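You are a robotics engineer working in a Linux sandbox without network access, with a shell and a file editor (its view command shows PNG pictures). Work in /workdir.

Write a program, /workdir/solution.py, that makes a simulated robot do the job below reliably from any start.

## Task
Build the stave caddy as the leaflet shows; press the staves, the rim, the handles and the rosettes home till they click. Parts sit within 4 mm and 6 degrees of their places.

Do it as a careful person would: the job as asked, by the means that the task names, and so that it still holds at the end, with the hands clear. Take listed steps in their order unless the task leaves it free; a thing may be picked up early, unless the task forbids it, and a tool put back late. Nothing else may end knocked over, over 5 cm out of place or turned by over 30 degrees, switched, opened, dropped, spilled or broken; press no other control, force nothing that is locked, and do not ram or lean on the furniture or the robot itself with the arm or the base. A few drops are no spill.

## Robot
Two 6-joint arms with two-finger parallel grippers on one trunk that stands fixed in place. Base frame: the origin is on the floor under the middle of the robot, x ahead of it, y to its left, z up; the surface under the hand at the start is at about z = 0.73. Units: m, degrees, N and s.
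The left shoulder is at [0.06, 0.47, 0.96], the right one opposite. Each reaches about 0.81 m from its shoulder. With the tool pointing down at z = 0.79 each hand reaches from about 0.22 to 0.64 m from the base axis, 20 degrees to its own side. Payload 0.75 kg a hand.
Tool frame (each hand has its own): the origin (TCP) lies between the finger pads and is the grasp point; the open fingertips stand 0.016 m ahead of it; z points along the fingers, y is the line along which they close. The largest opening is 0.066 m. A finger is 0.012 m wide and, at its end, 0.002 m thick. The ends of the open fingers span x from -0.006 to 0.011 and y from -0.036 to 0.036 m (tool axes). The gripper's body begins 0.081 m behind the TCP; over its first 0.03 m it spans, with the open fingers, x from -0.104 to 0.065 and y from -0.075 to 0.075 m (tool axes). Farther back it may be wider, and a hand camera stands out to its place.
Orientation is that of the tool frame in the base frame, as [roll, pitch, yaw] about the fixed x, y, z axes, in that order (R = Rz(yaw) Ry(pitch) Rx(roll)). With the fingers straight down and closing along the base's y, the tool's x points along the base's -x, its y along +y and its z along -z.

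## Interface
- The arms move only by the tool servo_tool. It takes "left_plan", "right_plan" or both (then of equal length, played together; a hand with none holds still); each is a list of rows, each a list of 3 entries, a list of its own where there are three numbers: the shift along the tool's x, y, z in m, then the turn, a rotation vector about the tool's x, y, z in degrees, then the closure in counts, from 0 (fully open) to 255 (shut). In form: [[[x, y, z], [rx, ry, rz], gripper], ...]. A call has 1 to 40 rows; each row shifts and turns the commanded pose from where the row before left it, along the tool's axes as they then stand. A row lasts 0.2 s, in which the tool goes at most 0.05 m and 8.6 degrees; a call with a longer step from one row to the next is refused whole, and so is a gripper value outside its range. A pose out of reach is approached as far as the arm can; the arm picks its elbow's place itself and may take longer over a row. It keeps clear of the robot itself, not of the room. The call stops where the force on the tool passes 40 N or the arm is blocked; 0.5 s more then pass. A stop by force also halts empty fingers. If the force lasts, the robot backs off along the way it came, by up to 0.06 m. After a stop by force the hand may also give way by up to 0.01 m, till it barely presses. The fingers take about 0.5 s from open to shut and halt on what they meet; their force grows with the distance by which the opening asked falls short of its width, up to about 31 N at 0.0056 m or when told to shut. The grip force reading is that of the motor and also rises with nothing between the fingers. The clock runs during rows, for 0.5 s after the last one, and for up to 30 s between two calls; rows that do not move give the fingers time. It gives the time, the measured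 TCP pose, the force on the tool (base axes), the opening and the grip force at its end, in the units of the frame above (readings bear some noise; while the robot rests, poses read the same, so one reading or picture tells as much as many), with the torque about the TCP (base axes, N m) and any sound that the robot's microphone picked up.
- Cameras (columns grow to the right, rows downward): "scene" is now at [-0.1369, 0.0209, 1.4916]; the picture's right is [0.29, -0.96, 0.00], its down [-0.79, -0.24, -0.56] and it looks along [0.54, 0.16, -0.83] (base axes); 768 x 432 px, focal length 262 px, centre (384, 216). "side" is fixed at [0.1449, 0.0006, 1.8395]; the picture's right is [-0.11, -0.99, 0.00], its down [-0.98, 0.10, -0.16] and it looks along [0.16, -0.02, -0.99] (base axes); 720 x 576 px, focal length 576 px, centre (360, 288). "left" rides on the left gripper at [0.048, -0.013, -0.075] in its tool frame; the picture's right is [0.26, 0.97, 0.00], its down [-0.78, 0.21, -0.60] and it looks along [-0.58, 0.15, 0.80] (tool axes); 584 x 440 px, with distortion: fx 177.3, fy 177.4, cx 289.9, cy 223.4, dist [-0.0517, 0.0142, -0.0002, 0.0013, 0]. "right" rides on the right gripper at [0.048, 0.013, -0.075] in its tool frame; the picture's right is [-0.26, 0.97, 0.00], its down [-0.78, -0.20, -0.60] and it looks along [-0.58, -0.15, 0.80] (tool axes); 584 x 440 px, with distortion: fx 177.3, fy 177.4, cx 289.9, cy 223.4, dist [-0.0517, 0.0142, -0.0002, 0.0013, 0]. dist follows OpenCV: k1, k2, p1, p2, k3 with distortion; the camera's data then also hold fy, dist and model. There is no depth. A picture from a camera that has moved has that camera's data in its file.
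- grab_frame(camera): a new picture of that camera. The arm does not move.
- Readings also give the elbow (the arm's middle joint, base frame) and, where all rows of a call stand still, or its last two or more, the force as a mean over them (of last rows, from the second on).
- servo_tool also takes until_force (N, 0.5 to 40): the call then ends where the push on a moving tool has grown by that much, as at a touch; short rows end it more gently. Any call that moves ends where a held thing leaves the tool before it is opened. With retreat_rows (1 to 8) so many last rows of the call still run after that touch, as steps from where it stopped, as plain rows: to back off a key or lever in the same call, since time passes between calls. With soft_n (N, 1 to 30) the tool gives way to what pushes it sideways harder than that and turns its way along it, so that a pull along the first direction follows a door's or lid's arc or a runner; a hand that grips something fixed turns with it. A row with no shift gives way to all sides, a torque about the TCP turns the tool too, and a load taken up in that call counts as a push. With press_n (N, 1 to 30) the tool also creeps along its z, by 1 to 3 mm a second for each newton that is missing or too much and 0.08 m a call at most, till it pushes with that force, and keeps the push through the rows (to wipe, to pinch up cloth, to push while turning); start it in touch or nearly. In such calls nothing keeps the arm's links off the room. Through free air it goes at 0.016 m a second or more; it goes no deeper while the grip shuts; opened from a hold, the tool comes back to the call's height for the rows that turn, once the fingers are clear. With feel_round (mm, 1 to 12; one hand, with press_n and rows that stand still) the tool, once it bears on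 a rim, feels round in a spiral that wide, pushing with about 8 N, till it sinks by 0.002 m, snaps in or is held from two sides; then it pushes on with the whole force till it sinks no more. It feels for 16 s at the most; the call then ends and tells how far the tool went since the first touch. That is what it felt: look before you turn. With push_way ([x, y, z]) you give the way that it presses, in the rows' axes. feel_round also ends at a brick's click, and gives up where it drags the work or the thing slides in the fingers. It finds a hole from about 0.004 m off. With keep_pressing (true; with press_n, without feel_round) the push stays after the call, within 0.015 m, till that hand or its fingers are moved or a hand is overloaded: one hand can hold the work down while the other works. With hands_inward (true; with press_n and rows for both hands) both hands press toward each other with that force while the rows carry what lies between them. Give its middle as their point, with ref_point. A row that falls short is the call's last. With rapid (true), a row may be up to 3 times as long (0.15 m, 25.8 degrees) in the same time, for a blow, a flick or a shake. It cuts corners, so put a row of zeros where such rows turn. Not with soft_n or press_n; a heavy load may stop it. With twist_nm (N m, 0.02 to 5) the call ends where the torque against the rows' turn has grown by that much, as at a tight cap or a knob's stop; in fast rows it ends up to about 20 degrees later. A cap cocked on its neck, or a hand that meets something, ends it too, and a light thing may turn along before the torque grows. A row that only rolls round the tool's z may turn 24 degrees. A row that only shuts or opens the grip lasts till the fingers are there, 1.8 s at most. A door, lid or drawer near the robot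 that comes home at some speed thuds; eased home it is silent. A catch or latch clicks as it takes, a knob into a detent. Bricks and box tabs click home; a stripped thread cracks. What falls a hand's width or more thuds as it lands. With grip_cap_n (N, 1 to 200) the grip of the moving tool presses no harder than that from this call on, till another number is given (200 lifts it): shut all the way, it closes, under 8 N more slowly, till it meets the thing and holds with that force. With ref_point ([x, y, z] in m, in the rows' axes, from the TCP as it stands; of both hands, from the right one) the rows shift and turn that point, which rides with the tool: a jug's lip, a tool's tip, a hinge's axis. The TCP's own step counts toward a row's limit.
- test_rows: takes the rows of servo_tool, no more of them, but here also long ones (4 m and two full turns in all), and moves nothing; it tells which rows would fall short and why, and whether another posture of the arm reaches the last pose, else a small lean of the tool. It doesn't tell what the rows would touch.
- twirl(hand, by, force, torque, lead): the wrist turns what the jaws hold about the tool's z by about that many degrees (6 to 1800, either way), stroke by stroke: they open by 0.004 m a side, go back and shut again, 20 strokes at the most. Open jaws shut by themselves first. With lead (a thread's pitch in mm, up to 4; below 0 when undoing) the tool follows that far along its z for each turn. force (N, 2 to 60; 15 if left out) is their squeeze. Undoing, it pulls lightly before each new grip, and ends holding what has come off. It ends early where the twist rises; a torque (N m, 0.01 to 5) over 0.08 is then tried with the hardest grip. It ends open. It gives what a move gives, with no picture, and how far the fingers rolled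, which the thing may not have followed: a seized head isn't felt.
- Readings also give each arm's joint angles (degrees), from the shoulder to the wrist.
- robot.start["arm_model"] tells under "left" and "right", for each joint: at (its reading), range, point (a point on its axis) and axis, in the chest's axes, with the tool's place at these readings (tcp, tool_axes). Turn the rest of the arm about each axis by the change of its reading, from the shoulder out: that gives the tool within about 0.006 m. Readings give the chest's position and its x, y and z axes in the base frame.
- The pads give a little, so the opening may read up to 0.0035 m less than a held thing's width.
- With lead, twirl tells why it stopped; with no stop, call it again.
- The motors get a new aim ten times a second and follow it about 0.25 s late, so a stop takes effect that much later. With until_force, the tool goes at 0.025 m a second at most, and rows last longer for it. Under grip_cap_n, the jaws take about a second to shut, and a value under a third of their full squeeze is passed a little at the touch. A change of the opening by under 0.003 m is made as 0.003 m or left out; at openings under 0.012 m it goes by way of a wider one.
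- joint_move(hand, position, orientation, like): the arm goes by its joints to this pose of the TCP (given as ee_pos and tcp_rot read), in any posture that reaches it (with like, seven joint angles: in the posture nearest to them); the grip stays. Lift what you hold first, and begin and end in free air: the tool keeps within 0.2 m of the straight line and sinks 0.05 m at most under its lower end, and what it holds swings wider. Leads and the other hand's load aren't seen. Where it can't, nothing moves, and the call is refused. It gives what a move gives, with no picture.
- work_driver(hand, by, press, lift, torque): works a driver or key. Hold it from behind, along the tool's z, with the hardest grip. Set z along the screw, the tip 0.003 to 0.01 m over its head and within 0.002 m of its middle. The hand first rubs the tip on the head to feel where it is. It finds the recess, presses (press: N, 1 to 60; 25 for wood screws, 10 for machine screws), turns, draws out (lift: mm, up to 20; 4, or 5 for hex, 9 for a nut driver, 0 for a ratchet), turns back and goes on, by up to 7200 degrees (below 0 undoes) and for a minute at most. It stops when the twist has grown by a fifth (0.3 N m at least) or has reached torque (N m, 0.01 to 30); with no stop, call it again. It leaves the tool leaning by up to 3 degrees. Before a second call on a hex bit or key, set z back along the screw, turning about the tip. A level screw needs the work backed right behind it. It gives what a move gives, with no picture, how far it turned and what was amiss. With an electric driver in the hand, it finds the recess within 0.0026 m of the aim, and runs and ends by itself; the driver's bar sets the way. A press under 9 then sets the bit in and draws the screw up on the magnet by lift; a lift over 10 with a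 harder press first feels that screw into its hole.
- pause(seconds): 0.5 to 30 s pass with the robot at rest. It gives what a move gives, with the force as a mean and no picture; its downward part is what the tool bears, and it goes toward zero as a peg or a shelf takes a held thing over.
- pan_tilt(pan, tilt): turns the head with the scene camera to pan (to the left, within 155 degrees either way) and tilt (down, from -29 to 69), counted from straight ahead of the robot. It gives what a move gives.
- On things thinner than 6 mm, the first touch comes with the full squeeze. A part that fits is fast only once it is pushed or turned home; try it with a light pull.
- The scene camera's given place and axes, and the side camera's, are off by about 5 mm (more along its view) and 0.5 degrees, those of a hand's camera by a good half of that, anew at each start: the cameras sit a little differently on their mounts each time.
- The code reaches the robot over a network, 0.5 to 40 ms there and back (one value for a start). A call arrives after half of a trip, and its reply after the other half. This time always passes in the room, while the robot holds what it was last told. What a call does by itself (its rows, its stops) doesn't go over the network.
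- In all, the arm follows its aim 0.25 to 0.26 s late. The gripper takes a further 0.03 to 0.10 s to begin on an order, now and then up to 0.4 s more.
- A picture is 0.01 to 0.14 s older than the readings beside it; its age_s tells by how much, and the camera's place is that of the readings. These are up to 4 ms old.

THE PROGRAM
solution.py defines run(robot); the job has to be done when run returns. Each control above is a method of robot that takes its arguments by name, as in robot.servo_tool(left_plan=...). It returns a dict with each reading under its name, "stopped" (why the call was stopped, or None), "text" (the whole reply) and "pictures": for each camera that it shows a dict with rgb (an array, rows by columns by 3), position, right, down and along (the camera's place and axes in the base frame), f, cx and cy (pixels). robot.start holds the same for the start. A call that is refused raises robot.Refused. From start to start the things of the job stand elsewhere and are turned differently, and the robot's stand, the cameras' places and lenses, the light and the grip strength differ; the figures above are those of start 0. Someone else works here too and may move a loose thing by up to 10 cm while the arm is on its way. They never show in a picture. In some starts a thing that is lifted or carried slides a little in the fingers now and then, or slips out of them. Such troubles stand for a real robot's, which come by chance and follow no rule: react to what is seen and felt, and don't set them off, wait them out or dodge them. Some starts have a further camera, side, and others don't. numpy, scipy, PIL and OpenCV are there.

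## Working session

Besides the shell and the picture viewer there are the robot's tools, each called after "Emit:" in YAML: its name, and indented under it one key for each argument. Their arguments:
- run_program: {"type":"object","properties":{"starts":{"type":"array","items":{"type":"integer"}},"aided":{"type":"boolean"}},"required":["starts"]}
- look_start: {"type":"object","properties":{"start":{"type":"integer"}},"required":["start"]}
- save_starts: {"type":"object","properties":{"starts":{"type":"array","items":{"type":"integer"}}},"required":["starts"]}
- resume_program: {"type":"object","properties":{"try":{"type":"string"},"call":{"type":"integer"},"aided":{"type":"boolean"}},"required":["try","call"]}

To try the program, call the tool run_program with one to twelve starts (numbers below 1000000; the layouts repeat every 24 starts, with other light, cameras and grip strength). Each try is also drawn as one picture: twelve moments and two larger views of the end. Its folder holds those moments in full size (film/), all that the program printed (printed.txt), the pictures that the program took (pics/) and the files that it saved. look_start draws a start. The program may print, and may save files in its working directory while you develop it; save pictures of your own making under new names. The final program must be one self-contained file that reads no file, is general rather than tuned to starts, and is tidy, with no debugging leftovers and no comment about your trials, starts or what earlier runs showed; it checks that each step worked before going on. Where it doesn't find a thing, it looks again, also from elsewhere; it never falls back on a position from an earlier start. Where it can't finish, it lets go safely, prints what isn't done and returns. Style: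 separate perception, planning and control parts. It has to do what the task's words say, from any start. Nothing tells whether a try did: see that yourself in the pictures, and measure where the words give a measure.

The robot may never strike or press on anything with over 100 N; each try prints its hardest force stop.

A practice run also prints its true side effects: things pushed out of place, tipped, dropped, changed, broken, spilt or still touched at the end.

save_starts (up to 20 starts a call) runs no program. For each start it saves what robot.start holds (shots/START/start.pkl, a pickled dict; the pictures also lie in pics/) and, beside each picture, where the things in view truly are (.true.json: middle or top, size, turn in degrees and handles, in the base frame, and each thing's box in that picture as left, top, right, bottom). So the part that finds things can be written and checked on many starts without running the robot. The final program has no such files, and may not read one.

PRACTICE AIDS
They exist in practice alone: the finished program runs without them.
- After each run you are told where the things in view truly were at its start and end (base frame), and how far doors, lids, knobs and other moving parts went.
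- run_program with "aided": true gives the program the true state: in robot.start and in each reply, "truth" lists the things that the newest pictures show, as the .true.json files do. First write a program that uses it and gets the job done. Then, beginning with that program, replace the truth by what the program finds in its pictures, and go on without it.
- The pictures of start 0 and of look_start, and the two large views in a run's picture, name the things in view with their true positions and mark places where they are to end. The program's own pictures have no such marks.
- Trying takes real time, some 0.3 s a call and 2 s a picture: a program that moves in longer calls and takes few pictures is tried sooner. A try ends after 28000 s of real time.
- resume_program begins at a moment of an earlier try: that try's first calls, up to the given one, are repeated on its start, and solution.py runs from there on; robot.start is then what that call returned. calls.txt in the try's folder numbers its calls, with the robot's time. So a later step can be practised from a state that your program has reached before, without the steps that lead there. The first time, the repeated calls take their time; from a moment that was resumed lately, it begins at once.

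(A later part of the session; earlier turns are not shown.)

```bash
cd /workdir/dev && cat src/82_top* src/90_run* src/44_bands* src/47_handle* src/48_caddy*
```

```text
    # The rim

    def fit_on_rim(self):
        self.clicked = False
        self.persist(self.right, self.take_rim, self.put_rim, self.rim_sits)
        self.rimmed = True

    def take_rim(self, arm):
        rim = self.seek_rim()
        easy, grip, rim, _ = best_transfer(arm.chain, rim_grips(), 0.04, (either_way(rim), self.tray_blocks(), 0.1),
                                           (either_way(self.rim_seat()), [], 0.05))
        note("rim grip", rim[:3, 3] / MM, easy, 180 - tilt_of(grip), grip[:3, 3] / MM)
        arm.travel(shifted(rim @ grip, 0.05 * UP), self.floor, 0.05)
        seen, backing = fit_rim(arm.look(), rim, (6, 6, 3, 1, 1, 3))
        note("rim again", (seen - rim)[:3, 3] / MM, tilt_of(seen), backing)
        if backing < 0.5:
            raise Trouble("the rim is no longer where it was")
        self.close_on(arm, seen, grip, 0.04, 0.014, RIM_BODY)
        self.lift_clear(arm)

    def put_rim(self, arm):
        hand = inverse(arm.load)
        aside = pose((-0.04 * np.sign(hand[0, 0]), -0.085 * np.sign(hand[1, 3]), 0))
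        seat = easiest(arm.chain, [seat @ hand for seat in either_way(self.rim_seat())], arm.width) @ arm.load
        view = self.hover(arm, [shifted(seat, 0.04 * UP) @ aside])
        load, backing = fit_load(view, arm.tool, arm.load, rim_outline)
        if backing < 0.5:
            self.put_back(arm)
            raise Trouble("the rim is not to be seen in the fingers")
        arm.load = load
        self.confirm_caddy(arm, arm.past_load(view))
        tool = turned_like(self.rim_seat(RIM_THICKNESS), seat) @ inverse(load)
        arm.move(shifted(tool, 0.025 * UP), shifted(tool, 0.005 * UP))
        self.push_home(arm, tool, load[:3, 3], 4.5 * MM, 0.036)
        arm.rise(0.035)

    def rim_sits(self, arm):
        """Whether the rim is on the staves; if it has not clicked yet, both fingertips press it home."""
        for _ in range(3):
            arm.closure = 0
            view = self.look_at(arm, self.rim_seat()[:3, 3], 0.16) or arm.look()
            guesses = [self.rim_seat(), self.rim_seat(6 * MM)] + rim_guesses(view, self.rim_seat()[:2, 3], 0.2, STAVE_TOP)
            rim, backing = max((fit_rim(view, guess, (4, 4, 4, 2, 2, 2)) for guess in guesses), key=lambda fit: fit[1])
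            note("rim on", (rim - self.rim_seat())[:3, 3] / MM, tilt_of(rim), backing, self.clicked)
            if backing < 0.6 or rim[2, 3] > STAVE_TOP + 9 * MM or tilt_of(rim) > 5:
                return False
            self.places["base"] = turned_like(levelled(rim, BASE_TOP), self.places["base"])
            if self.clicked:
                return True
            plans = [(grip_at(rim[:3, 3], rim[:3, :3] @ hand_down(yaw, lean), lowest_corner(lean)), lean)
                     for yaw in (0, 180) for lean in range(-24, 41, 8)]
            tool, lean = max(plans, key=lambda plan: ease(arm.chain, plan[0], OPEN, lift=0.03) - abs(plan[1]) / 100)
            arm.travel(shifted(tool, 8 * MM * UP), self.floor, OPEN)
            arm.settle(shifted(tool, 6 * MM * UP), lowest_corner(lean), within=MM)
            arm.move(shifted(tool, -2 * MM * UP), stride=0.003, free=False)
            self.clicked = arm.press(tool, lowest_corner(lean), 31, STAVE_TOP - 6 * MM)
            arm.rise(0.03)
        return self.clicked

    # The handles

    def fit_on_handles(self):
        for self.seat in sorted(HANDLE_SEATS, key=lambda seat: -(self.rim_seat() @ seat)[0, 3]):
            self.clicked = False
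            self.persist(self.right, self.take_handle, self.put_handle, self.handle_sits)
            self.handles.append(self.seat)
            self.on_rim.append(apply(self.seat, HANDLE_BODY))
            checkpoint(self, "handle")

    def take_handle(self, arm):
        handle = self.seek_handle()
        easy, grip, handle, _ = best_transfer(arm.chain, handle_grips(), 0.03, (either_way(handle), [], 0.06),
                                              (either_way(self.rim_seat() @ self.seat), [], 0.06))
        note("handle grip", easy, 180 - tilt_of(grip))
        arm.travel(shifted(handle @ grip, 0.055 * UP), self.floor, 0.03)
        self.close_on(arm, handle, grip, 0.03, 0.045, [HANDLE_BODY])
        arm.rise(0.025)

    def put_handle(self, arm):
        self.floor = TOP_HEIGHT
        view = self.hover(arm, either_way(self.rim_seat(0.06) @ self.seat))
        self.confirm_caddy(arm, arm.past_load(view))
        hovering = arm.tool @ arm.load
        arm.move(turned_like(self.rim_seat(0.06) @ self.seat, hovering) @ inverse(arm.load))
        arm.move(turned_like(self.rim_seat(0.018) @ self.seat, hovering) @ inverse(arm.load))
        close = arm.look()
        self.spot_caddy(arm.past_load(close))
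        arm.load = sight_held_handle([view, close], arm.tool, arm.load)
        tool = turned_like(self.rim_seat(HANDLE_PEG) @ self.seat, hovering) @ inverse(arm.load)
        self.push_home(arm, tool, arm.load[:3, 3], 4 * MM, 0.026)
        arm.rise(0.055)

    def handle_sits(self, arm):
        """Whether a handle stands in its holes; one that has not clicked yet is pressed home."""
        for _ in range(3):
            arm.closure = 0
            view = self.seek_caddy(arm)
            seat = self.rim_seat() @ self.seat
            shares = [handle_shows(view, shifted(seat, above * UP)) for above in (0, 5 * MM)]
            note("handle on", shares, self.clicked)
            if self.clicked or max(shares) < 0.4:
                break
            top = apply(seat, (HANDLE_TOP + 4 * MM) * UP)
            self.clicked, _ = self.tap_home(arm, top, top, self.caddy_blocks(), 9 * MM)
        return self.clicked

    # The rosettes

    def fit_on_rosettes(self):
        for self.hole in ROSETTE_HOLES:
            self.clicked = False
            self.persist(self.right, self.take_rosette, self.put_rosette, self.rosette_sits)
            self.on_rim.append(ROSETTE_BODY + self.hole - ROSETTE_PIN * UP)
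            checkpoint(self, "rosette")

    def rosette_place(self, above):
        """The pose of a rosette whose pin ends so far above the mouth of its hole."""
        return self.rim_seat(above) @ pose(self.hole)

    def take_rosette(self, arm):
        rosette = self.seek_rosette()
        easy, grip, rosette, _ = best_transfer(arm.chain, rosette_grips(), 0.042,
                                               (any_way(rosette), self.tray_blocks() + self.caddy_blocks(), 0.06),
                                               (any_way(self.rosette_place(-ROSETTE_PIN)), self.caddy_blocks(), 0.06))
        note("rosette grip", easy, 180 - tilt_of(grip))
        arm.travel(shifted(rosette @ grip, 0.035 * UP), self.floor, 0.05)
        seen = find_rosettes(arm.look(), rosette[:2, 3], 0.035, rosette[2, 3])
        note("rosette again", [(s - rosette)[:3, 3] / MM for s in seen])
        if not seen or gap(seen[0], rosette)[0] > 0.012:
            raise Trouble("the rosette is no longer where it was")
        self.close_on(arm, pose(seen[0][:3, 3], rosette[:3, :3]), grip, 0.042, 0.014, [ROSETTE_BODY])
        if arm.width < 0.016:
            arm.grip(0.042)
            raise Trouble("the rosette has tipped in the fingers")
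        arm.rise(0.03)

    def put_rosette(self, arm):
        tools = [place @ inverse(arm.load) for place in any_way(self.rosette_place(-ROSETTE_PIN))]
        rotation = easiest(arm.chain, tools, 0.04, self.caddy_blocks())[:3, :3]

        def held_at(above):
            return grip_at(self.rosette_place(above)[:3, 3], rotation, arm.load[:3, 3])

        arm.travel(held_at(0.05), self.crossing(arm))
        self.confirm_caddy(arm, arm.past_load(arm.look()))
        arm.move(held_at(0.05), held_at(0.009))
        view = arm.look()
        self.spot_caddy(arm.past_load(view))
        load, backing = sight_held_rosette(view, arm.tool, arm.load)
        if backing < 0.45:
            self.put_back(arm)
            raise Trouble("the rosette is not to be seen in the fingers")
        arm.load = load
        self.push_home(arm, held_at(0), arm.load[:3, 3], 3 * MM, 0.04)
        arm.rise(0.03)

    def rosette_sits(self, arm):
        """Whether a rosette is in its hole; one that has not clicked yet is pressed home."""
        for _ in range(3):
            arm.closure = 0
            view = self.seek_caddy(arm)
            seat = self.rosette_place(-ROSETTE_PIN)
            seen = find_rosettes(view, seat[:2, 3], 0.03, seat[2, 3])
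            note("rosette on", [(s - seat)[:3, 3] / MM for s in seen], self.clicked)
            if self.clicked or not seen:
                break
            top = apply(seat, (HEART_TOP + 3 * MM) * UP)
            self.clicked, _ = self.tap_home(arm, top, top, self.caddy_blocks(), 9 * MM)
        return self.clicked

    def withdraw(self):
        """Sets down what is still held and takes both hands clear."""
        for arm, step in itertools.product((self.left, self.right), (self.back_off, self.put_back, self.park)):
            if step != self.put_back or arm.holds:
                with contextlib.suppress(Trouble, arm.robot.Refused):
                    step(arm)


def run(robot):
    job = Job(robot)
    steps = [("finding the kit", job.get_ready), ("bringing the base within reach", job.centre_base), ("the pad", job.lay_pad),
             ("the staves", job.set_staves), ("the bands", job.slip_on_bands), ("the rim", job.fit_on_rim),
             ("the handles", job.fit_on_handles), ("the rosettes", job.fit_on_rosettes)]
    for done, (name, step) in enumerate(steps):
        try:
            step()
        except (Trouble, robot.Refused) as trouble:
            print("Stopped, as %s. Not done: %s." % (trouble, ", ".join(name for name, _ in steps[done:])))
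            break
    else:
        print("The caddy is built.")
    job.withdraw()


def ring_line(half_x, half_y, radius, step):
    """Points and tangents along a rectangle with rounded corners."""
    points, tangents = [], []
    for angle, (out, along) in zip((0, 90, 180, 270), itertools.cycle([(half_x, half_y), (half_y, half_x)])):
        straight = np.linspace(radius - along, along - radius, int(2 * along / step))
        points += [out * heading(angle) + s * heading(angle + 90) for s in straight]
        points.append((out - radius) * heading(angle) + (along - radius) * heading(angle + 90) + radius * heading(angle + 45))
        tangents += [heading(angle + 90)] * len(straight) + [heading(angle + 135)]
    return np.array(points), np.array(tangents)


BAND_LINE = ring_line(*BAND_HALF, BAND_CORNER, 3.5 * MM)


def band_wall(places, eye):
    """Middle points and tangents of a band's wall, and the offsets to its outline as seen from the eye."""
    axes, origins = np.swapaxes(places[..., :3, :3], -1, -2), places[..., None, :3, 3]
    centres, tangents, up = (BAND_LINE[0] + BAND_HEIGHT / 2 * UP) @ axes + origins, BAND_LINE[1] @ axes, axes[..., 2:, :]
    side = unit(np.cross(tangents, centres - eye))
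    return centres, tangents, 3 * MM * side + 5.2 * MM * np.sign((side * up).sum(-1, keepdims=True)) * up


def band_outline(place, eye):
    """Points and tangents of both outlines of a band's wall."""
    centres, tangents, offsets = band_wall(place, eye)
    return np.vstack([centres + offsets, centres - offsets]), np.vstack([tangents, tangents])


def band_relief(view, places):
    """How clearly the wall of a band at each of these poses stands out from both its sides (0 to 1)."""
    if "relief" not in view.cache:
        light = cv2.GaussianBlur(np.log(view.rgb + 25), (0, 0), 0.8)
        grey = light.mean(2, keepdims=True)
        view.cache["relief"] = np.dstack([0.6 * grey + 1.5 * (light - grey), 0.5 * roughness(view)]).astype(np.float32)
    centres, tangents, offsets = band_wall(places, view.eye)
    beyond = offsets + 3 * MM * unit(np.cross(tangents, np.cross(offsets, tangents)))
    pixels = view.project(np.array([centres + beyond, centres - beyond, centres + 0.55 * offsets, centres - 0.55 * offsets]))
    looks = view.read(pixels, view.cache["relief"])
    looks = ndimage.uniform_filter1d(looks, 3, axis=-2, mode="wrap")
    contrast = np.linalg.norm(looks[:2, None] - looks[2:], axis=-1).min((0, 1))
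    shown = (view.read(pixels, view.free) > 0.99).all(0)
    return (shown * contrast / (contrast + 0.15)).sum(-1) / np.maximum(shown.sum(-1), 0.5 * shown.shape[-1])


def roughness(view):
    """How busy the picture is about each pixel, from 0 to 1."""
    if "rough" not in view.cache:
        light = cv2.GaussianBlur(np.log(view.rgb + 25), (0, 0), 0.8)
        slope = np.hypot(cv2.Sobel(light, cv2.CV_32F, 1, 0), cv2.Sobel(light, cv2.CV_32F, 0, 1)).mean(2) / 8
        view.cache["rough"] = cv2.GaussianBlur(slope / (slope + 0.04), (0, 0), 1.0)
    return view.cache["rough"]


def band_guesses(view, middle, half, z):
    """Poses of rings that are as large as a band and rougher than what is about them."""
    chart = Chart(middle, half, z + 0.6 * BAND_HEIGHT, 2 * MM)
    shown = view.shows(chart.points)
    if not shown.any():
        return []
    layer = chart.of(view, roughness(view))
    layer = shown * (layer - np.median(layer[shown]))

    def paint(x, y):
        beyond = box_distance(x, y, *BAND_HALF, BAND_CORNER)
        wall, inside, outside = np.abs(beyond) < 4 * MM, np.abs(beyond + 20 * MM) < 6 * MM, np.abs(beyond - 16 * MM) < 4 * MM
        return wall / wall.sum() - 0.7 * inside / inside.sum() - 0.3 * outside / outside.sum()

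    found = chart.matches(layer, paint, 0.1, np.arange(0, 180, 4), 6, 0.06)
    return [flat_pose(x, y, z, yaw) for x, y, yaw, score in found if score > 0.16]


def fit_band(views, place):
    """The pose of a band that lies flat, from a guess, and how well its outline and relief bear it out."""
    def relief(trials):
        places = np.array([moved(place, trial) for trial in trials])
        return np.mean([band_relief(view, places) for view in views], 0)

    start, best = climb(relief, np.zeros(3), (4, 4, 2.5), 3)
    change, marks = fit_outline(views, lambda c, eye: band_outline(moved(place, start + c), eye), (2, 2, 1.5), reaches=(3, 2, 1.5))
    return moved(place, start + change), (support(marks) + best) / 2


def band_contrast(view, places):
    """How clearly the colour changes across the outline of a band at each of these poses (0 to 1)."""
    if "hue" not in view.cache:
        light = cv2.GaussianBlur(np.log(view.rgb + 25), (0, 0), 1.0)
        view.cache["hue"] = 4 * light - 3.7 * light.mean(2, keepdims=True)
    centres, tangents, offsets = band_wall(places, view.eye)
    across = 1.5 * MM * unit(np.cross(tangents, np.cross(offsets, tangents)))
    pixels = view.project(centres + np.multiply.outer([1, -1], [offsets - across, offsets + across]))
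    hues, shown = view.read(pixels, view.cache["hue"]), (view.read(pixels, view.free) > 0.99).all(1)
    changes = ndimage.uniform_filter1d((hues[:, 0] - hues[:, 1]) * shown[..., None], 5, axis=-2, mode="wrap")
    contrast = np.linalg.norm(changes, axis=-1)
    return (contrast / (contrast + 0.15) * shown).sum((0, -1)) / np.maximum(shown.sum((0, -1)), 0.6 * shown.shape[-1])


def sight_held_band(views, tools, load):
    """The pose in the tool frame of a band that may have slid or swung in the fingers, and its contrast."""
    def slid(trial):
        return nudged(np.eye(4), (trial[0], 0, trial[1], trial[3], trial[2], 0))

    def score(trials):
        loads = np.array([slid(trial) for trial in trials]) @ np.diag([1, 0.985, 1, 1]) @ load
        contrast = np.mean([band_contrast(view, tool @ loads) for view, tool in zip(views, tools)], 0)
        return contrast - 0.008 * (soften(trials / (5, 1.5, 2, 0.7), 1) ** 2).sum(1)

    trials = np.array(list(itertools.product(np.arange(-9.6, 9.7, 1.6), (-3, 0, 3, 6), range(-15, 16, 3), [0])))
    best, contrast = climb(score, trials[score(trials).argmax()], (1, 2, 2, 1))
    note("held band", best, contrast)
    return slid(best) @ load, contrast


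def colour_shares(view, place, colour):
    """For each of a band's four walls, the share of its visible top that has this colour."""
    top = apply(place, BAND_LINE[0] + (BAND_HEIGHT - 3 * MM) * UP)
    red, green, blue = view.read(view.project(top), cv2.GaussianBlur(view.rgb + 10, (0, 0), 1)).T
    brown = (red > 1.5 * blue) & (red * blue < 1.17 * green ** 2)
    colours = np.select([brown, red + blue - 2 * green > 21, green < 120], ["brown", "pink", "black"], "cream")
    walls = view.shows(top)[:, None] & (BAND_LINE[1] @ np.array([heading(angle) for angle in (0, 90, 180, 270)]).T > 0.9)
    return (colours == colour) @ walls.astype(float) / np.maximum(walls.sum(0), 8)


def find_bands(view, middle, half, z):
    """The poses of the bands that the view seems to show at height z, by colour."""
    found = {}
    for place, backing in sorted((fit_band([view], guess) for guess in band_guesses(view, middle, half, z)), key=lambda fit: -fit[1]):
        for colour in BANDS:
            if backing > 0.47 and colour_shares(view, place, colour).mean() > 0.6:
                found.setdefault(colour, place)
    return found


def handle_outline(place, eye):
    """Points and tangents of a handle's outer outline, as seen from the eye."""
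    corners = apply(place, HANDLE_CORNERS)
    bars = np.roll(corners, -1, 0) - corners
    rays = unit(corners - eye)
    facing = np.sign((eye - place[:3, 3]) @ place[:3, 1])
    sides = facing * unit(np.cross(bars, rays))
    straight = (corners + HANDLE_RADIUS * sides)[:, None] + np.linspace(0.05, 0.95, 12)[:, None] * bars[:, None]
    before = np.roll(sides, 1, 0)
    onward = facing * np.cross(rays, before)
    bends = np.arccos(np.clip((before * sides).sum(1), -1, 1))[:, None, None] * np.linspace(0.2, 0.8, 4)[:, None]
    outward = np.cos(bends) * before[:, None] + np.sin(bends) * onward[:, None]
    points = np.concatenate([straight, corners[:, None] + HANDLE_RADIUS * outward], 1)
    tangents = np.concatenate([np.broadcast_to(unit(bars)[:, None], straight.shape), np.cross(rays[:, None], outward)], 1)
    return points.reshape(-1, 3), tangents.reshape(-1, 3)


def sight_held_handle(views, tool, load):
    """The pose in the tool frame of the handle in the fingers; the last view was taken at this tool pose."""
    views = [view.riding_with(views[-1]) for view in views]
    change, marks = fit_outline(views, lambda c, eye: handle_outline(tool @ nudged(load, c), eye), (3, 0.5, 1.5, 0.5, 0.7, 0.5),
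                                reaches=(5, 3, 2, 1.5))
    note("held handle", change, support(marks))
    return nudged(load, change * [1, 0, 1, 0, 1, 0])


def handle_shows(view, place):
    """The share of a handle's top that the view shows grey and wrapped."""
    top = apply(place, np.linspace(*HANDLE_CORNERS[1:3], 24))
    pixels = view.project(top[view.shows(top)])
    if len(pixels) < 8:
        return 0.0
    red, _, blue = view.read(pixels).T
    return np.mean((view.read(pixels, roughness(view)) > 0.4) & (blue > 0.68 * red))


def redness(view):
    if "red" not in view.cache:
        view.cache["red"] = np.log(view.rgb + 10) @ np.float32([100, -170, 70])
    return view.cache["red"]


def heart_outline(place):
    points, tangents = circles(HEART_TOP * UP, HEART_RADIUS, 24)
    return apply(place, points), tangents @ place[:3, :3].T


def fit_rosette(views, place, spread):
    """The pose of an upright rosette, from a guess, and the support for its heart; spread is that of its shifts (mm)."""
    shift, marks = fit_outline(views, lambda shift, eye: heart_outline(shifted(place, shift * MM)), spread,
                               layer=redness, reaches=(4, 3, 2))
    return shifted(place, shift * MM), support(marks)


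def find_rosettes(view, middle, half, z):
    """Poses at which the view seems to show rosettes whose pins end at height z."""
    chart = Chart(middle, half, z + ROSETTE_FACE, 1.5 * MM)
    layer = view.shows(chart.points) * np.clip(chart.of(view, redness(view)), 0, 70)

    def paint(x, y):
        r = np.hypot(x, y) / ROSETTE_RADIUS
        petals, heart, around = (r > 0.5) & (r < 0.85), r < 0.25, (r > 1.2) & (r < 1.6)
        return petals / petals.sum() - 0.4 * heart / heart.sum() - 0.6 * around / around.sum()

    guesses = [pose((x, y, z)) for x, y, _, score in chart.matches(layer, paint, 0.025, [0], 4, 0.025) if score > 25]
    return [place for place, backing in (fit_rosette([view], guess, (3, 3, 0.1)) for guess in guesses) if backing > 0.45]


def sight_held_rosette(view, tool, load):
    """The pose in the tool frame of the rosette that the fingers squash, and the fit's support."""
    def outline(change, eye):
        slid = nudged(tool, (change[0], change[1], 0, 0, 0, 0))
        return heart_outline(slid @ np.diag([1, 0.88 + change[2] / 100, 1, 1]) @ load)

    view = view.riding_with(view)
    trials = np.array([(x, 0, 0) for x in range(-8, 9)], float)
    scores = [edge_strength(view, *outline(trial, view.eye))[0].mean() for trial in trials]
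    fits = [fit_outline([view], outline, (4, 1, 10), start, redness, (4, 3, 2)) for start in (np.zeros(3), trials[np.argmax(scores)])]
    change, marks = max(fits, key=lambda fit: support(fit[1]))
    note("held rosette", change, [support(f[1]) for f in fits])
    return shifted(load, np.array([change[0], 0, 0]) * MM), support(marks)


def fit_board(view, place, holes, radius, depth, standing, bare):
    """The pose of a drilled board's top, from a guess, by its free holes and by the staves in the others,
    of which the share bare is hidden from below.

    Returns the pose, the fit's support, and the support for each hole or its stave.
    """
    def outline(change, eye):
        mouths = apply(moved(place, change), holes)
        staves = stave_outline(eye, mouths - depth * UP, mouths + (STAVE_LENGTH - depth) * UP, bare)
        rings = circles(mouths, radius, 22)
        return [np.where(standing[:, None, None], stave, ring.reshape(stave.shape)).reshape(-1, 3)
                for stave, ring in zip(staves, rings)]

    points, tangents = outline(np.zeros(3), view.eye)
    trials = np.array(list(itertools.product(np.arange(-9, 9.1, 1.5), np.arange(-9, 9.1, 1.5), (-2, 0, 2), [0])))
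    placed = laid_out(trials[:, :3] * [MM, MM, 1] + [*place[:2, 3], 0], points - place[:3, 3] * [1, 1, 0])
    starts = [np.zeros(4), trials[edge_strength(view, placed, tangents)[0].mean(1).argmax()]]
    spread = (10, 10, 10, 2 if standing.all() else 0.01)
    change, marks = max((fit_outline([view], outline, spread, start) for start in starts), key=lambda fit: support(fit[1]))
    return moved(place, change), support(marks), np.array([support(each) for each in marks.reshape(len(holes), -1)])


def fit_caddy(view, place, standing, layers):
    """fit_board for the base, with these staves standing and so many bands about them."""
    bare = max(0.3, (HOLE_DEPTH + layers * BAND_HEIGHT + 2 * MM) / STAVE_LENGTH)
    if not standing.all():
        view = view.behind([apply(place, PAD_BODY)])
    return fit_board(view, place, STAVE_HOLES, HOLE_RADIUS, HOLE_DEPTH, standing, bare)


def fit_rack(view, place, racked):
    """fit_board for the stave rack, whose pose is that of its underside."""
    top, backing, each = fit_board(view, shifted(place, RACK_HEIGHT * UP), RACK_PLACES, RACK_HOLE_RADIUS, RACK_HEIGHT, racked, 0.3)
    return shifted(top, -RACK_HEIGHT * UP), backing, each
```

```bash
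cd /workdir/dev && cat h11.py devlog.py e20.py e23.py off.py ed.py
```

```text
from off import *
import re
def sight(views, tools, load, sr, rolls):
    def slid(trial):
        return nudged(np.eye(4), (trial[0], 0, trial[1], 0, trial[2], 0)) @ load @ about_wall(-trial[3])
    def score(trials):
        loads = np.array([slid(trial) for trial in trials])
        loads = np.diag([1, 0.985, 1, 1]) @ loads
        contrast = np.mean([band_contrast(view, tool @ loads) for view, tool in zip(views, tools)], 0)
        return contrast - 0.008 * (soften(trials / (5, 1.5, 2, sr), 1) ** 2).sum(1)
    trials = np.array(list(itertools.product(np.arange(-9.6, 9.7, 1.6), (-3, 0, 3, 6), range(-15, 16, 3), rolls)))
    best, contrast = climb(score, trials[score(trials).argmax()], (1, 2, 2, 1.5))
    return best, contrast
for f in sorted(glob.glob('/workdir/runs/046_*')):
    log=open(f+'/log.txt').read()
    for m in re.finditer(r'band grip \[[^\n]*\[([^\n]*?)\]\n(?:(?!band grip).)*?reached \[(.*?)\](?:(?!band grip).)*?\[(\d+)\] held band ',log,re.S):
        g=np.array(m.group(1).split(),float); miss=np.array(m.group(2).split(),float); n=int(m.group(3)); v=getview(f,n)
        lean=float(m.group(0).split('\n')[0].split('] ')[1].split()[2])
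        yaw=0 if g[0]<0 else 180; cands=[grip_at(np.array([18*np.sign(g[0]),48,4.5])*MM,hand_down(yaw,l),lowest_corner(l)*[.5,0,1]) for l in (lean,-lean)]
        grip=min(cands,key=lambda c:np.linalg.norm(c[:3,3]/MM-g))@pose(miss*MM*[1,0,1])
        load=inverse(about_wall(4.4)@grip); T=v.chain.true_pose(v.joints)
        on=[t for t in things('band',v.truth) if t['centre'][2]>0.84]
        t0=time.time()
        print(f[-2:],n,'true tilt',on[0]['tilt'] if on else None,'z',round(on[0]['centre'][2]*1000-841-((T@load)[2,3]*1000-832)) if on else None,*['%s %.2f'%sight([v],[T],load,sr,ro) for sr,ro in ((0.7,[0]),(3,(0,4,8,12)))],'%.1f'%(time.time()-t0))

# ---------------- development harness (not part of the final program) ----------------
import pickle, time, os, traceback
np.set_printoptions(suppress=True, linewidth=200, precision=2)
LOG = open("log.txt", "w")
REC = dict(calls=[], views=[], notes=[])
def log(*a):
    print("[%d]" % Spy.n, *a, file=LOG); LOG.flush()
class Spy:
    n = 0
    truth = {}
    def __init__(self, robot):
        self.r = robot; self.start = robot.start; self.Refused = robot.Refused
        Spy.truth = robot.start.get("truth"); Spy.last_truth = Spy.truth
    def __getattr__(self, name):
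        def call(**kw):
            r = getattr(self.r, name)(**kw); Spy.n += 1
            if r.get("truth") and name == "grab_frame": Spy.last_truth = r["truth"]
            REC["calls"].append((Spy.n, name, {k: v for k, v in kw.items() if not k.endswith("_plan")}, {k: v for k, v in r.items() if k not in ("pictures",)}))
            extra = [l for l in r.get("text", "").split("\n") if l and not l.startswith(("left_", "right_", "time_s", "chest", "head pan", "right joints", "left joints", "stops so far")) and l.strip()]
            if name != "grab_frame" and extra: log("   >>", " | ".join(extra)[:300])
            return r
        return call
_look, _send = Arm.look, Arm.send
def look(self, *a, **k):
    v = _look(self, *a, **k); v.n = Spy.n; v.truth = Spy.last_truth
    REC["views"].append(dict(n=Spy.n, hand=self.name, joints=v.joints, width=v.width, camera=v.camera, offsets=self.chain.offsets.copy(), mount=self.chain.mount_error.copy(), truth=Spy.last_truth))
    return v
def send(self, aims, *a, **k):
    try: _send(self, aims, *a, **k)
    finally: REC["notes"].append(("send", Spy.n, self.name, np.array(aims), self.aim.copy(), self.joints.copy(), self.goal.copy(), self.trail.copy(), self.trails.copy(), None, self.force.copy(), self.width))
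Arm.look, Arm.send = look, send
def save_rec(): pickle.dump(REC, open("rec.pkl", "wb"))
def things(name, truth=None): return [t for t in (truth or Spy.last_truth or []) if name in t["name"]]

def checkpoint(job, tag):
    log("checkpoint", tag)
    if tag != "ready": job = copy.copy(job); job.table_views = []; job.records = []; job.outlines = {}
    class P(pickle.Pickler):
        def persistent_id(self, o): return "robot" if isinstance(o, Spy) else None
        def reducer_override(self, o):
            if isinstance(o, View): return (View.__new__, (View,), {k: ({} if k == "cache" else v.astype(np.uint8) if k in ("rgb", "free") else v) for k, v in o.__dict__.items()})
            return NotImplemented
    import sys, types
    m = sys.modules.setdefault(__name__, types.ModuleType(__name__)); m.__dict__.update({k: v for k, v in globals().items() if isinstance(v, type)})
    with open("ck_%d.pkl" % Spy.n, "wb") as f: P(f).dump(job)
def restore(robot, path):
    class U(pickle.Unpickler):
        def persistent_load(self, i): return robot
        def find_class(self, m, n): return globals()[n] if n in globals() and isinstance(globals()[n], type) and not m.startswith(("numpy", "scipy")) else super().find_class(m, n)
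    Spy.n = int(path.split("_")[-1][:-4])
    job = U(open(path, "rb")).load()
    for _, v in getattr(job, "table_views", []): v.rgb, v.free = v.rgb.astype(np.float32), v.free.astype(np.float32)
    fresh = Job(robot)
    for o, f in ((job, fresh), (job.left, fresh.left), (job.right, fresh.right)):
        for k, v in f.__dict__.items(): o.__dict__.setdefault(k, v)
    return job

def state(a, tag=""):
    T = a.tool; r = a.reply
    log(tag, "p", T[:3, 3] * 1000, "err", (T - a.target)[:3, 3] * 1000, "F", a.force, "w", round(a.width * 1000, 1), "side", a.side_push[:2])
def observe(arm, c, d=0.2, z=0.83):
    out = bearing(c - arm.chain.shoulder)
    for lean in range(70, 0, -3):
        T = pose(np.array([c[0], c[1], z]) - d * heading(out), hand_down(out, lean))
        if arm.chain.margin(T) > 0: break
    log("observer lean", lean)
    arm.move(shifted(T, [0, 0, 0.05]), T)
def guarded(f):
    def run(robot):
        robot = Spy(robot)
        try: f(robot)
        except SystemError: log('END')
        except Exception:
            log(traceback.format_exc()); print(traceback.format_exc()[-120:])
        finally: save_rec()
    return run
def note(*w): log(*[round(float(x), 3) if isinstance(x, (float, np.floating)) else np.array(x) if isinstance(x, list) else x for x in w])
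_sits = Job.band_sits
def band_sits(self, arm):
    r = _sits(self, arm)
    on = [t for t in things("band") if np.linalg.norm(t["centre"][:2] - self.places["base"][:2, 3]) < 0.04]
    if on or Spy.truth:
        good = len(on) == self.layers + 1 and all(t["tilt"] < 4 for t in on) and max(t["centre"][2] for t in on) < self.layer_height(1)
        log("TRUTH", r, good, [(t["centre"], t["yaw"], t["tilt"]) for t in on[-1:]] if not good else "")
        if not good and len(on) > self.layers: checkpoint(self, "hung"); raise RuntimeError("hung")
    return r
Job.band_sits = band_sits
_ck = checkpoint
def checkpoint(job, tag):
    if tag == "low": job.left.look()
    else: _ck(job, tag)
_back = Job.back_off
def back_off(self, arm):
    _back(self, arm); checkpoint(self, "trouble")
Job.back_off = back_off
_lay = Job.lay_pad
def lay_pad(self): checkpoint(self, "centred"); _lay(self); checkpoint(self, "pad")
Job.lay_pad = lay_pad
_rim = Job.fit_on_rim
def fit_on_rim(self): _rim(self); checkpoint(self, "rim")
Job.fit_on_rim = fit_on_rim
TRIES = 7
run = guarded(run)
ERR = [(0, 0, 0), (3, 3, 0), (-3, -3, 0), (3, -3, 2)]
_ck = checkpoint
def checkpoint(job, tag):
    if tag != "low": return _ck(job, tag)
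    arm = job.left; arm.look()
    on = [t for t in things("band") if np.linalg.norm(t["centre"][:2] - job.places["base"][:2, 3]) < 0.05]
    b = things("base")
    if on and b:
        t = max(on, key=lambda t: t["centre"][2]); b = b[0]
        B = turned_like(flat_pose(*b["centre"][:2], STAVE_TOP + 0.009, b["yaw"]), arm.tool @ arm.load)
        log("   true", apply(inverse(B), t["centre"]) / MM * (np.sign(inverse(arm.load)[:3, 3]) * [1, 1, 0] + UP), "yaw", wrap(t["yaw"] - b["yaw"], 180), "tilt", t["tilt"], "base", b["centre"][:2], "w", arm.width)
_cc = Job.confirm_caddy
def confirm_caddy(self, arm, view):
    _cc(self, arm, view); e = ERR[self.layers]; log("ERR", e)
    near = np.sign(inverse(arm.load)[:3, 3]); B = turned_like(self.places["base"], arm.tool @ arm.load)
    self.places["base"] = B @ flat_pose(e[0] * near[0] * MM, e[1] * near[1] * MM, 0, e[2])
Job.confirm_caddy = confirm_caddy
_sits = Job.band_sits
def band_sits(self, arm):
    r = _sits(self, arm)
    on = [t for t in things("band") if np.linalg.norm(t["centre"][:2] - self.places["base"][:2, 3]) < 0.04]
    good = len(on) == self.layers + 1 and all(t["tilt"] < 4 for t in on) and max(t["centre"][2] for t in on) < self.layer_height(1)
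    log("TRUTH", r, good, [(t["centre"], t["yaw"], t["tilt"]) for t in on[-1:]] if not good else "")
    if not good and len(on) > self.layers: checkpoint(self, "hung"); raise SystemError
    return r
Job.band_sits = band_sits
@guarded
def run(robot):
    job = restore(robot, CK)
    job.slip_on_bands()
from lib import *
import pickle,json,glob,os,time
np.set_printoptions(suppress=True,linewidth=220,precision=2)
def rundir(r): return r if os.path.isdir(r) else sorted(glob.glob(f'/workdir/runs/{r}*'))[0]
import functools
@functools.lru_cache(64)
def rec(r):
    R=pickle.load(open(rundir(r)+'/rec.pkl','rb'))
    for h in ('left','right'):
        fs=sorted((f for f in glob.glob(f'{rundir(r)}/pics/*_{h}.png') if not os.path.basename(f).startswith('000')),key=lambda f:int(os.path.basename(f).split('_')[0]))
        vs=[d for d in R['views'] if d['hand']==h]
        for d,f in zip(vs[::-1],fs[::-1]): d['file']=f
    return R
LENS=dict(f=177.3,fy=177.4,cx=289.9,cy=223.4,dist=[-0.0517,0.0142,-0.0002,0.0013,0])
import geo
_p=geo.start(0)['pictures']['right']; LENS={k:_p[k] for k in LENS}
def chain_of(d):
    ch=Chain(d['hand']); ch.offsets=d['offsets']; ch.mount_error=d['mount']; return ch
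def load(r,d,ch=None):
    rgb=cv2.imread(d['file'])[...,::-1]
    ch=ch or chain_of(d)
    v=View(dict(LENS,rgb=rgb),ch.true_pose(d['joints'])@ch.mount(),d['joints'],d['width']); mask_fingers(v,ch.mount()); v.n=d['n']; v.truth=d.get('truth'); v.chain=ch; v.hand=d['hand']
    return v
def getview(r,n,ch=None): return load(r,[d for d in rec(r)['views'] if d['n']==n][0],ch)
def bgr(v): return np.ascontiguousarray(np.clip(v.rgb if hasattr(v,'rgb') else v,0,255).astype(np.uint8)[...,::-1])
def draw(v,pts=(),scale=2,colour=(0,255,0),im=None,r=1):
    if im is None: im=cv2.resize(bgr(v),None,fx=scale,fy=scale,interpolation=cv2.INTER_CUBIC)
    for u in v.project(np.asarray(pts).reshape(-1,3)) if len(pts) else []:
        if np.abs(u).max()<2000: cv2.circle(im,tuple(int(round(c*16)) for c in (u+0.5)*scale-0.5),r*16,colour,-1,cv2.LINE_AA,4)
    return im
def ortho(v,frame,hx,hy,res=0.25e-3):
    xs=np.arange(-hx,hx,res)+res/2; ys=np.arange(-hy,hy,res)+res/2
    P=np.stack(np.broadcast_arrays(xs[None,:],-ys[:,None],0.),-1)
    u=v.project(apply(frame,P)).astype(np.float32)
    return cv2.remap(bgr(v),u,None,cv2.INTER_CUBIC)
from mont import mont
def things(name,truth): return [t for t in truth or [] if name in t['name']]
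import lib as _lib
class _U(pickle.Unpickler):
    def persistent_load(self,i): return None
    def find_class(self,m,n): return getattr(_lib,n) if hasattr(_lib,n) and isinstance(getattr(_lib,n),type) and not m.startswith(('numpy','scipy')) else super().find_class(m,n)
def ck(r,n): return _U(open(rundir(r)+'/ck_%d.pkl'%n,'rb')).load()
def sub(f,a,b,n=1):
    f='/workdir/dev/src/'+f if not f.startswith('/') else f
    s=open(f).read(); assert a in s,(f,a); open(f,'w').write(s.replace(a,b,n))
def between(f,a,b,new):
    f='/workdir/dev/src/'+f if not f.startswith('/') else f
    s=open(f).read(); i=s.index(a); j=s.index(b,i+1) if b else len(s); open(f,'w').write(s[:i]+new+s[j:])
```

```bash
cd /workdir/dev && cat src/20_view* src/40_edges*
```

```text
# ======================================================================================
# Perception: pictures
# ======================================================================================

class View:
    """A picture with its lens and the pose of its camera."""

    def __init__(self, picture, camera=None, joints=None, width=None):
        self.rgb = np.asarray(picture["rgb"], np.float32)
        self.focal = np.array([picture["f"], picture.get("fy", picture["f"])], float)
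        self.centre = np.array([picture["cx"], picture["cy"]], float)
        self.dist = np.array(picture.get("dist", np.zeros(5)), float)
        if camera is None:
            axes = np.column_stack([picture["right"], picture["down"], picture["along"]])
            camera = pose(picture["position"], Rotation.from_matrix(axes).as_matrix())
        self.camera, self.joints, self.width = camera, joints, width
        self.free = np.ones(self.rgb.shape[:2], np.float32)
        self.cache = {}

    @property
    def eye(self):
        return self.camera[:3, 3]

    def project(self, points, camera=None):
        camera = self.camera if camera is None else camera
        p = (np.asarray(points) - camera[:3, 3]) @ camera[:3, :3]
        depth = np.maximum(p[..., 2], 1e-4)
        x, y = p[..., 0] / depth, p[..., 1] / depth
        k1, k2, p1, p2, _ = self.dist
        r2 = np.minimum(x * x + y * y, 6.0)
        k = 1 + k1 * r2 + k2 * r2 * r2
        u = x * k + 2 * p1 * x * y + p2 * (r2 + 2 * x * x)
        v = y * k + p1 * (r2 + 2 * y * y) + 2 * p2 * x * y
        return np.stack([u, v], -1) * self.focal + self.centre

    def rays(self, pixels):
        matrix = np.array([[self.focal[0], 0, self.centre[0]], [0, self.focal[1], self.centre[1]], [0, 0, 1]])
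        pixels = np.asarray(pixels, float)
        flat = cv2.undistortPoints(pixels.reshape(-1, 1, 2), matrix, self.dist)[:, 0]
        rays = unit(np.column_stack([flat, np.ones(len(flat))])) @ self.camera[:3, :3].T
        return rays.reshape(pixels.shape[:-1] + (3,))

    def on_level(self, pixels, z):
        """The points at height z that these pixels show."""
        rays = self.rays(pixels)
        return self.eye + rays * ((z - self.eye[2]) / np.minimum(rays[..., 2], -1e-3))[..., None]

    def read(self, pixels, image=None):
        """Values of the picture, or of another layer of it, between the pixels; zero outside."""
        pixels = np.asarray(pixels)
        count = pixels.size // 2
        flat = np.zeros((-(-count // 1024) * 1024, 2), np.float32)
        flat[:count] = np.clip(pixels.reshape(-1, 2), -1e4, 1e4)
        image = self.rgb if image is None else image
        values = cv2.remap(image, flat.reshape(-1, 1024, 2), None, cv2.INTER_LINEAR)
        return values.reshape((-1,) + image.shape[2:])[:count].reshape(pixels.shape[:-1] + image.shape[2:])

    def shows(self, points):
        """Which points lie in the picture and clear of the fingers."""
        return self.read(self.project(points), self.free) > 0.99

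    def hide(self, corners, camera=None):
        """Marks what a convex body with these corners hides; its part behind the lens is cut off."""
        camera = self.camera if camera is None else camera
        depth = (corners - camera[:3, 3]) @ camera[:3, 2] - 2 * MM
        cuts = [corners[a] + (corners[b] - corners[a]) * depth[a] / (depth[a] - depth[b])
                for a in np.flatnonzero(depth > 0) for b in np.flatnonzero(depth <= 0)]
        if depth.max() > 0:
            pixels = self.project(np.vstack([corners[depth > 0], *cuts]), camera)
            cv2.fillConvexPoly(self.free, cv2.convexHull(np.round(pixels).astype(np.int32)), 0)

    def shrunk(self, factor):
        """A coarser copy of the view, in which the grain of a near thing no longer shows."""
        view = copy.copy(self)
        view.rgb, view.free = (cv2.resize(layer, None, fx=1 / factor, fy=1 / factor, interpolation=cv2.INTER_AREA)
                               for layer in (self.rgb, self.free))
        view.focal, view.centre, view.cache = self.focal / factor, (self.centre + 0.5) / factor - 0.5, {}
        return view

    def riding_with(self, other):
        """A copy of the view for looking at what is held: nothing is hidden, and its camera is where the other's is."""
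        view = copy.copy(self)
        view.free, view.camera = np.ones_like(self.free), other.camera
        return view

    def behind(self, bodies):
        """A copy of the view in which these convex bodies hide what lies behind them."""
        view = copy.copy(self)
        view.free = self.free.copy()
        for corners in bodies:
            view.hide(corners)
        return view


def gauss_newton(residuals, start, rounds=6, step=1e-3):
    """Least squares for small, well-scaled problems."""
    x = np.array(start, float)
    for _ in range(rounds):
        r = residuals(x)
        jacobian = np.column_stack([(residuals(x + step * e) - r) / step for e in np.eye(len(x))])
        change = np.linalg.lstsq(jacobian, -r, rcond=None)[0]
        x += change
        if np.abs(change).max() < 2e-3:
            break
    return x


def soften(errors, scale):
    """Errors in units of scale, with the large ones made to count little."""
    e = errors / scale
    return np.sign(e) * 2 * np.sqrt(np.log1p(e * e / 4))


# ======================================================================================
# Perception: the hand's own fingers
# ======================================================================================

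# Outline edges of the finger on the tool's +y side, from its inner face (mm), the side on
# which the background lies, and the number of points to check on each.
FINGER_EDGES = [((9.36, 5.30, 9.38), (16.54, 20.48, -26.12), 1, 12),
                ((2.68, 0.08, 16.89), (-2.10, 0.08, 16.43), -1, 5),
                ((-5.12, 0.93, 7.83), (-23.49, 6.00, -43.57), -1, 14)]
FINGER_HULLS = [[(7.5, 0, 18), (7.5, 3, 18), (-6, 0, 18), (-6, 3, 18), (18, 23, -28), (18, 4, -28),
                 (-30, 6, -58), (-30, 30, -58)],
                [(19, 4, -28), (19, 24, -28), (25, 6, -37), (25, 28, -37), (27, 6, -48), (27, 30, -48),
                 (-30, 6, -58), (-30, 45, -58), (25, 6, -68), (25, 45, -68)]]
MOUNT_SPREAD = np.array([3.0, 3.0, 3.0, 0.3, 0.3, 0.3])


def finger_outline(view, mount, shifts=np.zeros(3)):
    """Pixels on the outline of both fingers, and the normals that point to the background."""
    pixels, normals = [], []
    for side in (-1, 1):
        for a, b, outward, count in FINGER_EDGES:
            points = (np.linspace(a, b, count) * MM + [0, view.width / 2, 0]) * [1, side, 1]
            u = view.project(points - shifts[..., None, :], mount)
            t = unit(np.gradient(u, axis=-2))
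            pixels.append(u)
            normals.append(t[..., ::-1] * [1, -1] * outward * side)
    return np.concatenate(pixels, -2), np.concatenate(normals, -2)


def mask_fingers(view, mount):
    """Marks what the fingers and the gripper's body hide."""
    for side, hull in itertools.product((-1, 1), FINGER_HULLS):
        view.hide((np.array(hull) * MM + [0, view.width / 2, 0]) * [1, side, 1], mount)
    view.free[345:] = 0
    view.free = cv2.erode(view.free, np.ones((3, 3), np.uint8))


def sight_fingers(chain, views):
    """The mount error that the open fingers show, and their measured outline."""
    view = views[0]
    light = np.mean([v.rgb.max(2) for v in views], axis=0)
    shifts = np.array(list(itertools.product(range(-11, 12), repeat=3)), float)
    u, n = finger_outline(view, chain.nominal_mount, shifts * MM)
    outside = np.minimum(view.read(u + 1.5 * n, light), view.read(u + 5 * n, light))
    scores = np.clip(outside - view.read(u - 1.5 * n, light), -60, 90).sum(1)
    fits = []
    for _ in range(4):
        best = shifts[scores.argmax()]
        scores[np.linalg.norm(shifts - best, axis=1) < 4] = -np.inf
        error = np.r_[best, 0, 0, 0]
        for reach in (2.5, 1.5, 1.0):
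            outline = trace_fingers(view, chain.mount(error), light, reach)
            error = gauss_newton(lambda e: np.r_[finger_errors(chain, outline, e), e / MOUNT_SPREAD], error, 3)
        close = np.abs(finger_errors(chain, outline, error)) < 1.5
        fits.append((outline[2][close].sum(), error, outline))
    return max(fits, key=lambda f: f[0])[1:]


def trace_fingers(view, mount, light, reach):
    """The dark-to-light edges next to the expected outline, and a weight for each."""
    u, n = finger_outline(view, mount)
    steps = np.arange(-reach - 2, reach + 2.01, 0.25)
    profiles = view.read(u[:, None] + n[:, None] * steps[:, None], light)
    first = (profiles[:, 12:-4] - profiles[:, 4:-12]).argmax(1)
    windows = np.array([p[k:k + 17] for p, k in zip(profiles, first)])
    low, high = windows[:, :2].mean(1), windows[:, -2:].mean(1)
    share = np.clip((high[:, None] - windows) / np.maximum(high - low, 1)[:, None], 0, 1)
    edge = u + n * (steps[first] + 0.25 * (share.sum(1) - 0.5))[:, None]
    return view, edge, np.clip((high - low - 25) / 40, 0, 1)


def finger_errors(chain, outline, mount_error):
    view, edge, weight = outline
    u, n = finger_outline(view, chain.mount(mount_error))
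    return soften(((edge - u) * n).sum(1), 0.25) * weight



# ======================================================================================
# Perception: outlines
# ======================================================================================

def edge_strength(view, points, tangents):
    """How clearly an edge runs through each point along its tangent (-1 to 1), and whether it shows."""
    if "edges" not in view.cache:
        fine = cv2.resize(np.log(view.rgb + 25), None, fx=2, fy=2, interpolation=cv2.INTER_CUBIC)
        fine = cv2.GaussianBlur(fine, (0, 0), 0.9)
        gx, gy = cv2.Sobel(fine, cv2.CV_32F, 1, 0) / 4, cv2.Sobel(fine, cv2.CV_32F, 0, 1) / 4
        view.cache["edges"] = np.dstack([(gx * gx).mean(2), (gx * gy).mean(2), (gy * gy).mean(2)])
    pixels = view.project(points)
    tx, ty = np.moveaxis(unit(view.project(points + tangents * MM) - pixels), -1, 0)
    xx, xy, yy = np.moveaxis(view.read(2 * pixels + 0.5, view.cache["edges"]), -1, 0)
    along = np.sqrt(np.maximum(xx * tx * tx + 2 * xy * tx * ty + yy * ty * ty, 0))
    across = np.sqrt(np.maximum(xx + yy - along * along, 0))
    shown = view.read(pixels, view.free) > 0.99
    return shown * (across - along) / (across + 0.06), shown


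def cord_edges(view, centres, tangents, radius, flat=None):
    """Edge strengths on both sides of a round cord, or of one drawn out by the vector flat."""
    side = unit(np.cross(tangents, centres - view.eye))
    offset = radius * side
    if flat is not None:
        offset = offset + np.sign((side * flat).sum(-1, keepdims=True)) * flat
    return edge_strength(view, np.stack([centres + offset, centres - offset]), tangents)


def rod_score(views, feet, tops, count=8):
    """How clearly the views show both sides of staves that run from these feet to these tops."""
    shares = np.linspace(0, 1, count)[:, None]
    centres = feet[..., None, :] + shares * (tops - feet)[..., None, :]
    total, weight = 0.0, 0.0
    for view in views:
        strength, shown = cord_edges(view, centres, unit(tops - feet)[..., None, :], STAVE_RADIUS)
        sides = strength.sum(-1)
        total = total + 0.5 * sides.mean(0) + 0.5 * sides.min(0)
        weight = weight + shown.sum(-1).mean(0)
    return total / np.maximum(weight, 0.7 * count)


def standing_score(views, places, low, high):
    """rod_score for upright staves, between two heights."""
    flat = np.asarray(places)[..., :3] * [1, 1, 0]
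    return rod_score(views, flat + low * UP, flat + high * UP)


def climb(score, start, steps, rounds=5):
    """Searches ever finer grids about the best parameters so far; returns them and their score."""
    best, steps = np.array(start, float), np.array(steps, float)
    reach = range(-2, 3) if len(best) <= 3 else range(-1, 2)
    grid = np.array(list(itertools.product(reach, repeat=len(best))))
    for _ in range(rounds):
        trials = best + grid * steps
        scores = score(trials)
        best, steps = trials[scores.argmax()], steps * (0.5 if len(best) <= 3 else 0.7)
    return best, scores.max()


def laid_out(trials, points, shift=True):
    """A model's points (or, without shift, its directions) for each trial of x, y and yaw."""
    turned = (points[:, 0] + 1j * points[:, 1]) * np.exp(1j * np.radians(trials[:, 2:3]))
    if shift:
        turned = turned + trials[:, :1] + 1j * trials[:, 1:2]
    return np.stack([turned.real, turned.imag, np.broadcast_to(points[:, 2], turned.shape)], -1)


def trial_of(place):
    return np.array([place[0, 3], place[1, 3], yaw_of(place)])


class Chart:
    """A grid on a level plane, for looking at the table from straight above."""

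    def __init__(self, middle, half, z, cell):
        self.cell = cell
        steps = np.arange(-round(half / cell), round(half / cell) + 1) * cell
        self.points = np.stack(np.broadcast_arrays(middle[0] + steps[None, :], middle[1] + steps[:, None], z), -1)

    def of(self, view, layer=None):
        return view.read(view.project(self.points), layer)

    def stencil(self, paint, half, yaw):
        """A small chart of a model, turned by yaw; paint gives its value at a model's x and y."""
        steps = np.arange(-round(half / self.cell), round(half / self.cell) + 1) * self.cell
        local = (steps[None, :] + 1j * steps[:, None]) * np.exp(-1j * np.radians(yaw))
        return paint(local.real, local.imag).astype(np.float32)

    def matches(self, layer, paint, half, yaws, count, apart):
        """The best places (x, y, yaw, score) of a stencil on a layer, no two closer than apart."""
        layer = layer.astype(np.float32)
        maps = np.array([cv2.filter2D(layer, -1, self.stencil(paint, half, yaw), borderType=cv2.BORDER_CONSTANT)
                         for yaw in yaws])
        best, which, found = maps.max(0), maps.argmax(0), []
        for _ in range(count):
            cell = np.unravel_index(best.argmax(), best.shape)
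            found.append((*self.points[cell][:2], yaws[which[cell]], best[cell]))
            best[np.linalg.norm(self.points - self.points[cell], axis=2) < apart] = -np.inf
        return found


def box_distance(x, y, half_x, half_y, radius=0.0):
    """Distance beyond the outline of a rectangle with rounded corners; negative inside."""
    dx, dy = np.abs(x) - half_x + radius, np.abs(y) - half_y + radius
    return np.hypot(np.maximum(dx, 0), np.maximum(dy, 0)) + np.minimum(np.maximum(dx, dy), 0) - radius


def trace(view, points, tangents, image, reach):
    """The edges next to an outline: their pixels, normals and weights; NaN weighs what is hidden."""
    pixels = view.project(points)
    normals = unit(view.project(points + tangents * MM) - pixels)[:, ::-1] * [1, -1]
    steps = np.arange(-reach - 1.25, reach + 1.26, 0.25)
    profiles = view.read(pixels[:, None] + normals[:, None] * steps[:, None], image).reshape(len(points), len(steps), -1)
    slopes, steps = np.sqrt(np.mean((profiles[:, 8:] - profiles[:, :-8]) ** 2, axis=2)), steps[4:-4]
    peaks = (slopes[:, 1:-1] >= slopes[:, :-2]) & (slopes[:, 1:-1] >= slopes[:, 2:])
    ranks = peaks * slopes[:, 1:-1] * np.exp(-(steps[1:-1] / reach) ** 2)
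    best, rows = ranks.argmax(1) + 1, np.arange(len(points))
    before, top, after = (slopes[rows, best + k] for k in (-1, 0, 1))
    offsets = steps[best] + 0.125 * np.clip((after - before) / np.maximum(2 * top - before - after, 1e-6), -1, 1)
    weights = (ranks.max(1) > 0) * np.clip((top - 5) / 15, 0, 1)
    shown = view.read(pixels, view.free) > 0.99
    return pixels + normals * offsets[:, None], normals, np.where(shown, weights, np.nan)


def fit_outline(views, outline, spread, start=None, layer=None, reaches=(3.0, 2.0, 1.5)):
    """Fits a model to the edges in some views.

    outline(parameters, eye) gives the model's points and tangents; each parameter is expected
    within its spread of zero. Returns the parameters, and for each view and point how well an
    edge bears it out (0 to 1; NaN where it is hidden).
    """
    spread = np.array(spread, float)
    x = np.zeros(len(spread)) if start is None else start / spread
    images = [view.rgb if layer is None else layer(view) for view in views]

    def misses(x):
        return np.array([((view.project(outline(x * spread, view.eye)[0]) - edge) * normal).sum(1)
                         for view, (edge, normal, _) in zip(views, traces)])

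    for reach in reaches:
        traces = [trace(view, *outline(x * spread, view.eye), image, reach) for view, image in zip(views, images)]
        weights = np.array([t[2] for t in traces])
        x = gauss_newton(lambda x: np.r_[(soften(misses(x), 0.15 * reach) * np.nan_to_num(weights)).ravel(),
                                         soften(x, 1.0)], x, 3)
    return x * spread, weights * (np.abs(misses(x)) < 0.8)


def support(marks, least=0.3):
    """The share of an outline's visible points that edges bear out; less if too few are visible."""
    return np.nansum(marks) / max(np.isfinite(marks).sum(), least * np.size(marks))


def circles(centres, radius, count=10):
    """Points and tangents of level circles."""
    angles = 2 * np.pi * np.arange(count) / count
    out = np.column_stack([np.cos(angles), np.sin(angles), np.zeros(count)])
    points = np.reshape(centres, (-1, 1, 3)) + radius * out
    return points.reshape(-1, 3), np.tile(np.cross(UP, out), (len(points), 1))


def box_sides(half_x, half_y, inset, count):
    """Points along a rectangle's four sides, short of its corners, and their outward normals."""
    points, normals = [], []
    for angle, (out, along) in zip((0, 90, 180, 270), itertools.cycle([(half_x, half_y), (half_y, half_x)])):
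        points += [out * heading(angle) + s * heading(angle + 90) for s in np.linspace(inset - along, along - inset, count)]
        normals += [heading(angle)] * count
    return np.array(points), np.array(normals)


ANY_LEVEL = (10, 10, 10, 10)


def moved(place, change):
    """A level pose shifted along the base's x and y (mm), turned and, with a fourth number, raised."""
    shift = np.array([change[0], change[1], sum(change[3:])]) * MM
    return flat_pose(*place[:3, 3] + shift, yaw_of(place) + change[2])


def fit_load(view, tool, load, outline, reaches=(3, 2, 1.5)):
    """The pose in the tool frame of a part that may have slid or swung in the fingers, and its support.

    outline(pose, eye) gives the part's points and tangents.
    """
    def moved_outline(change, eye):
        return outline(nudged(tool, change) @ load, eye)

    trials = np.array([(x, 0, z, 0, swing, 0) for x in range(-8, 9, 2) for z in range(-4, 11, 2) for swing in range(-16, 17, 2)])
    points, tangents = np.swapaxes([moved_outline(trial, view.eye) for trial in trials], 0, 1)
    starts = [np.zeros(6), trials[edge_strength(view, points, tangents)[0].mean(1).argmax()]]
    fits = [fit_outline([view], moved_outline, (3, 1, 3, 3, 5, 2), start, reaches=reaches) for start in starts]
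    change, marks = max(fits, key=lambda fit: support(fit[1]))
    note("load", change, [support(f[1]) for f in fits])
    return nudged(np.eye(4), change) @ load, support(marks)
```

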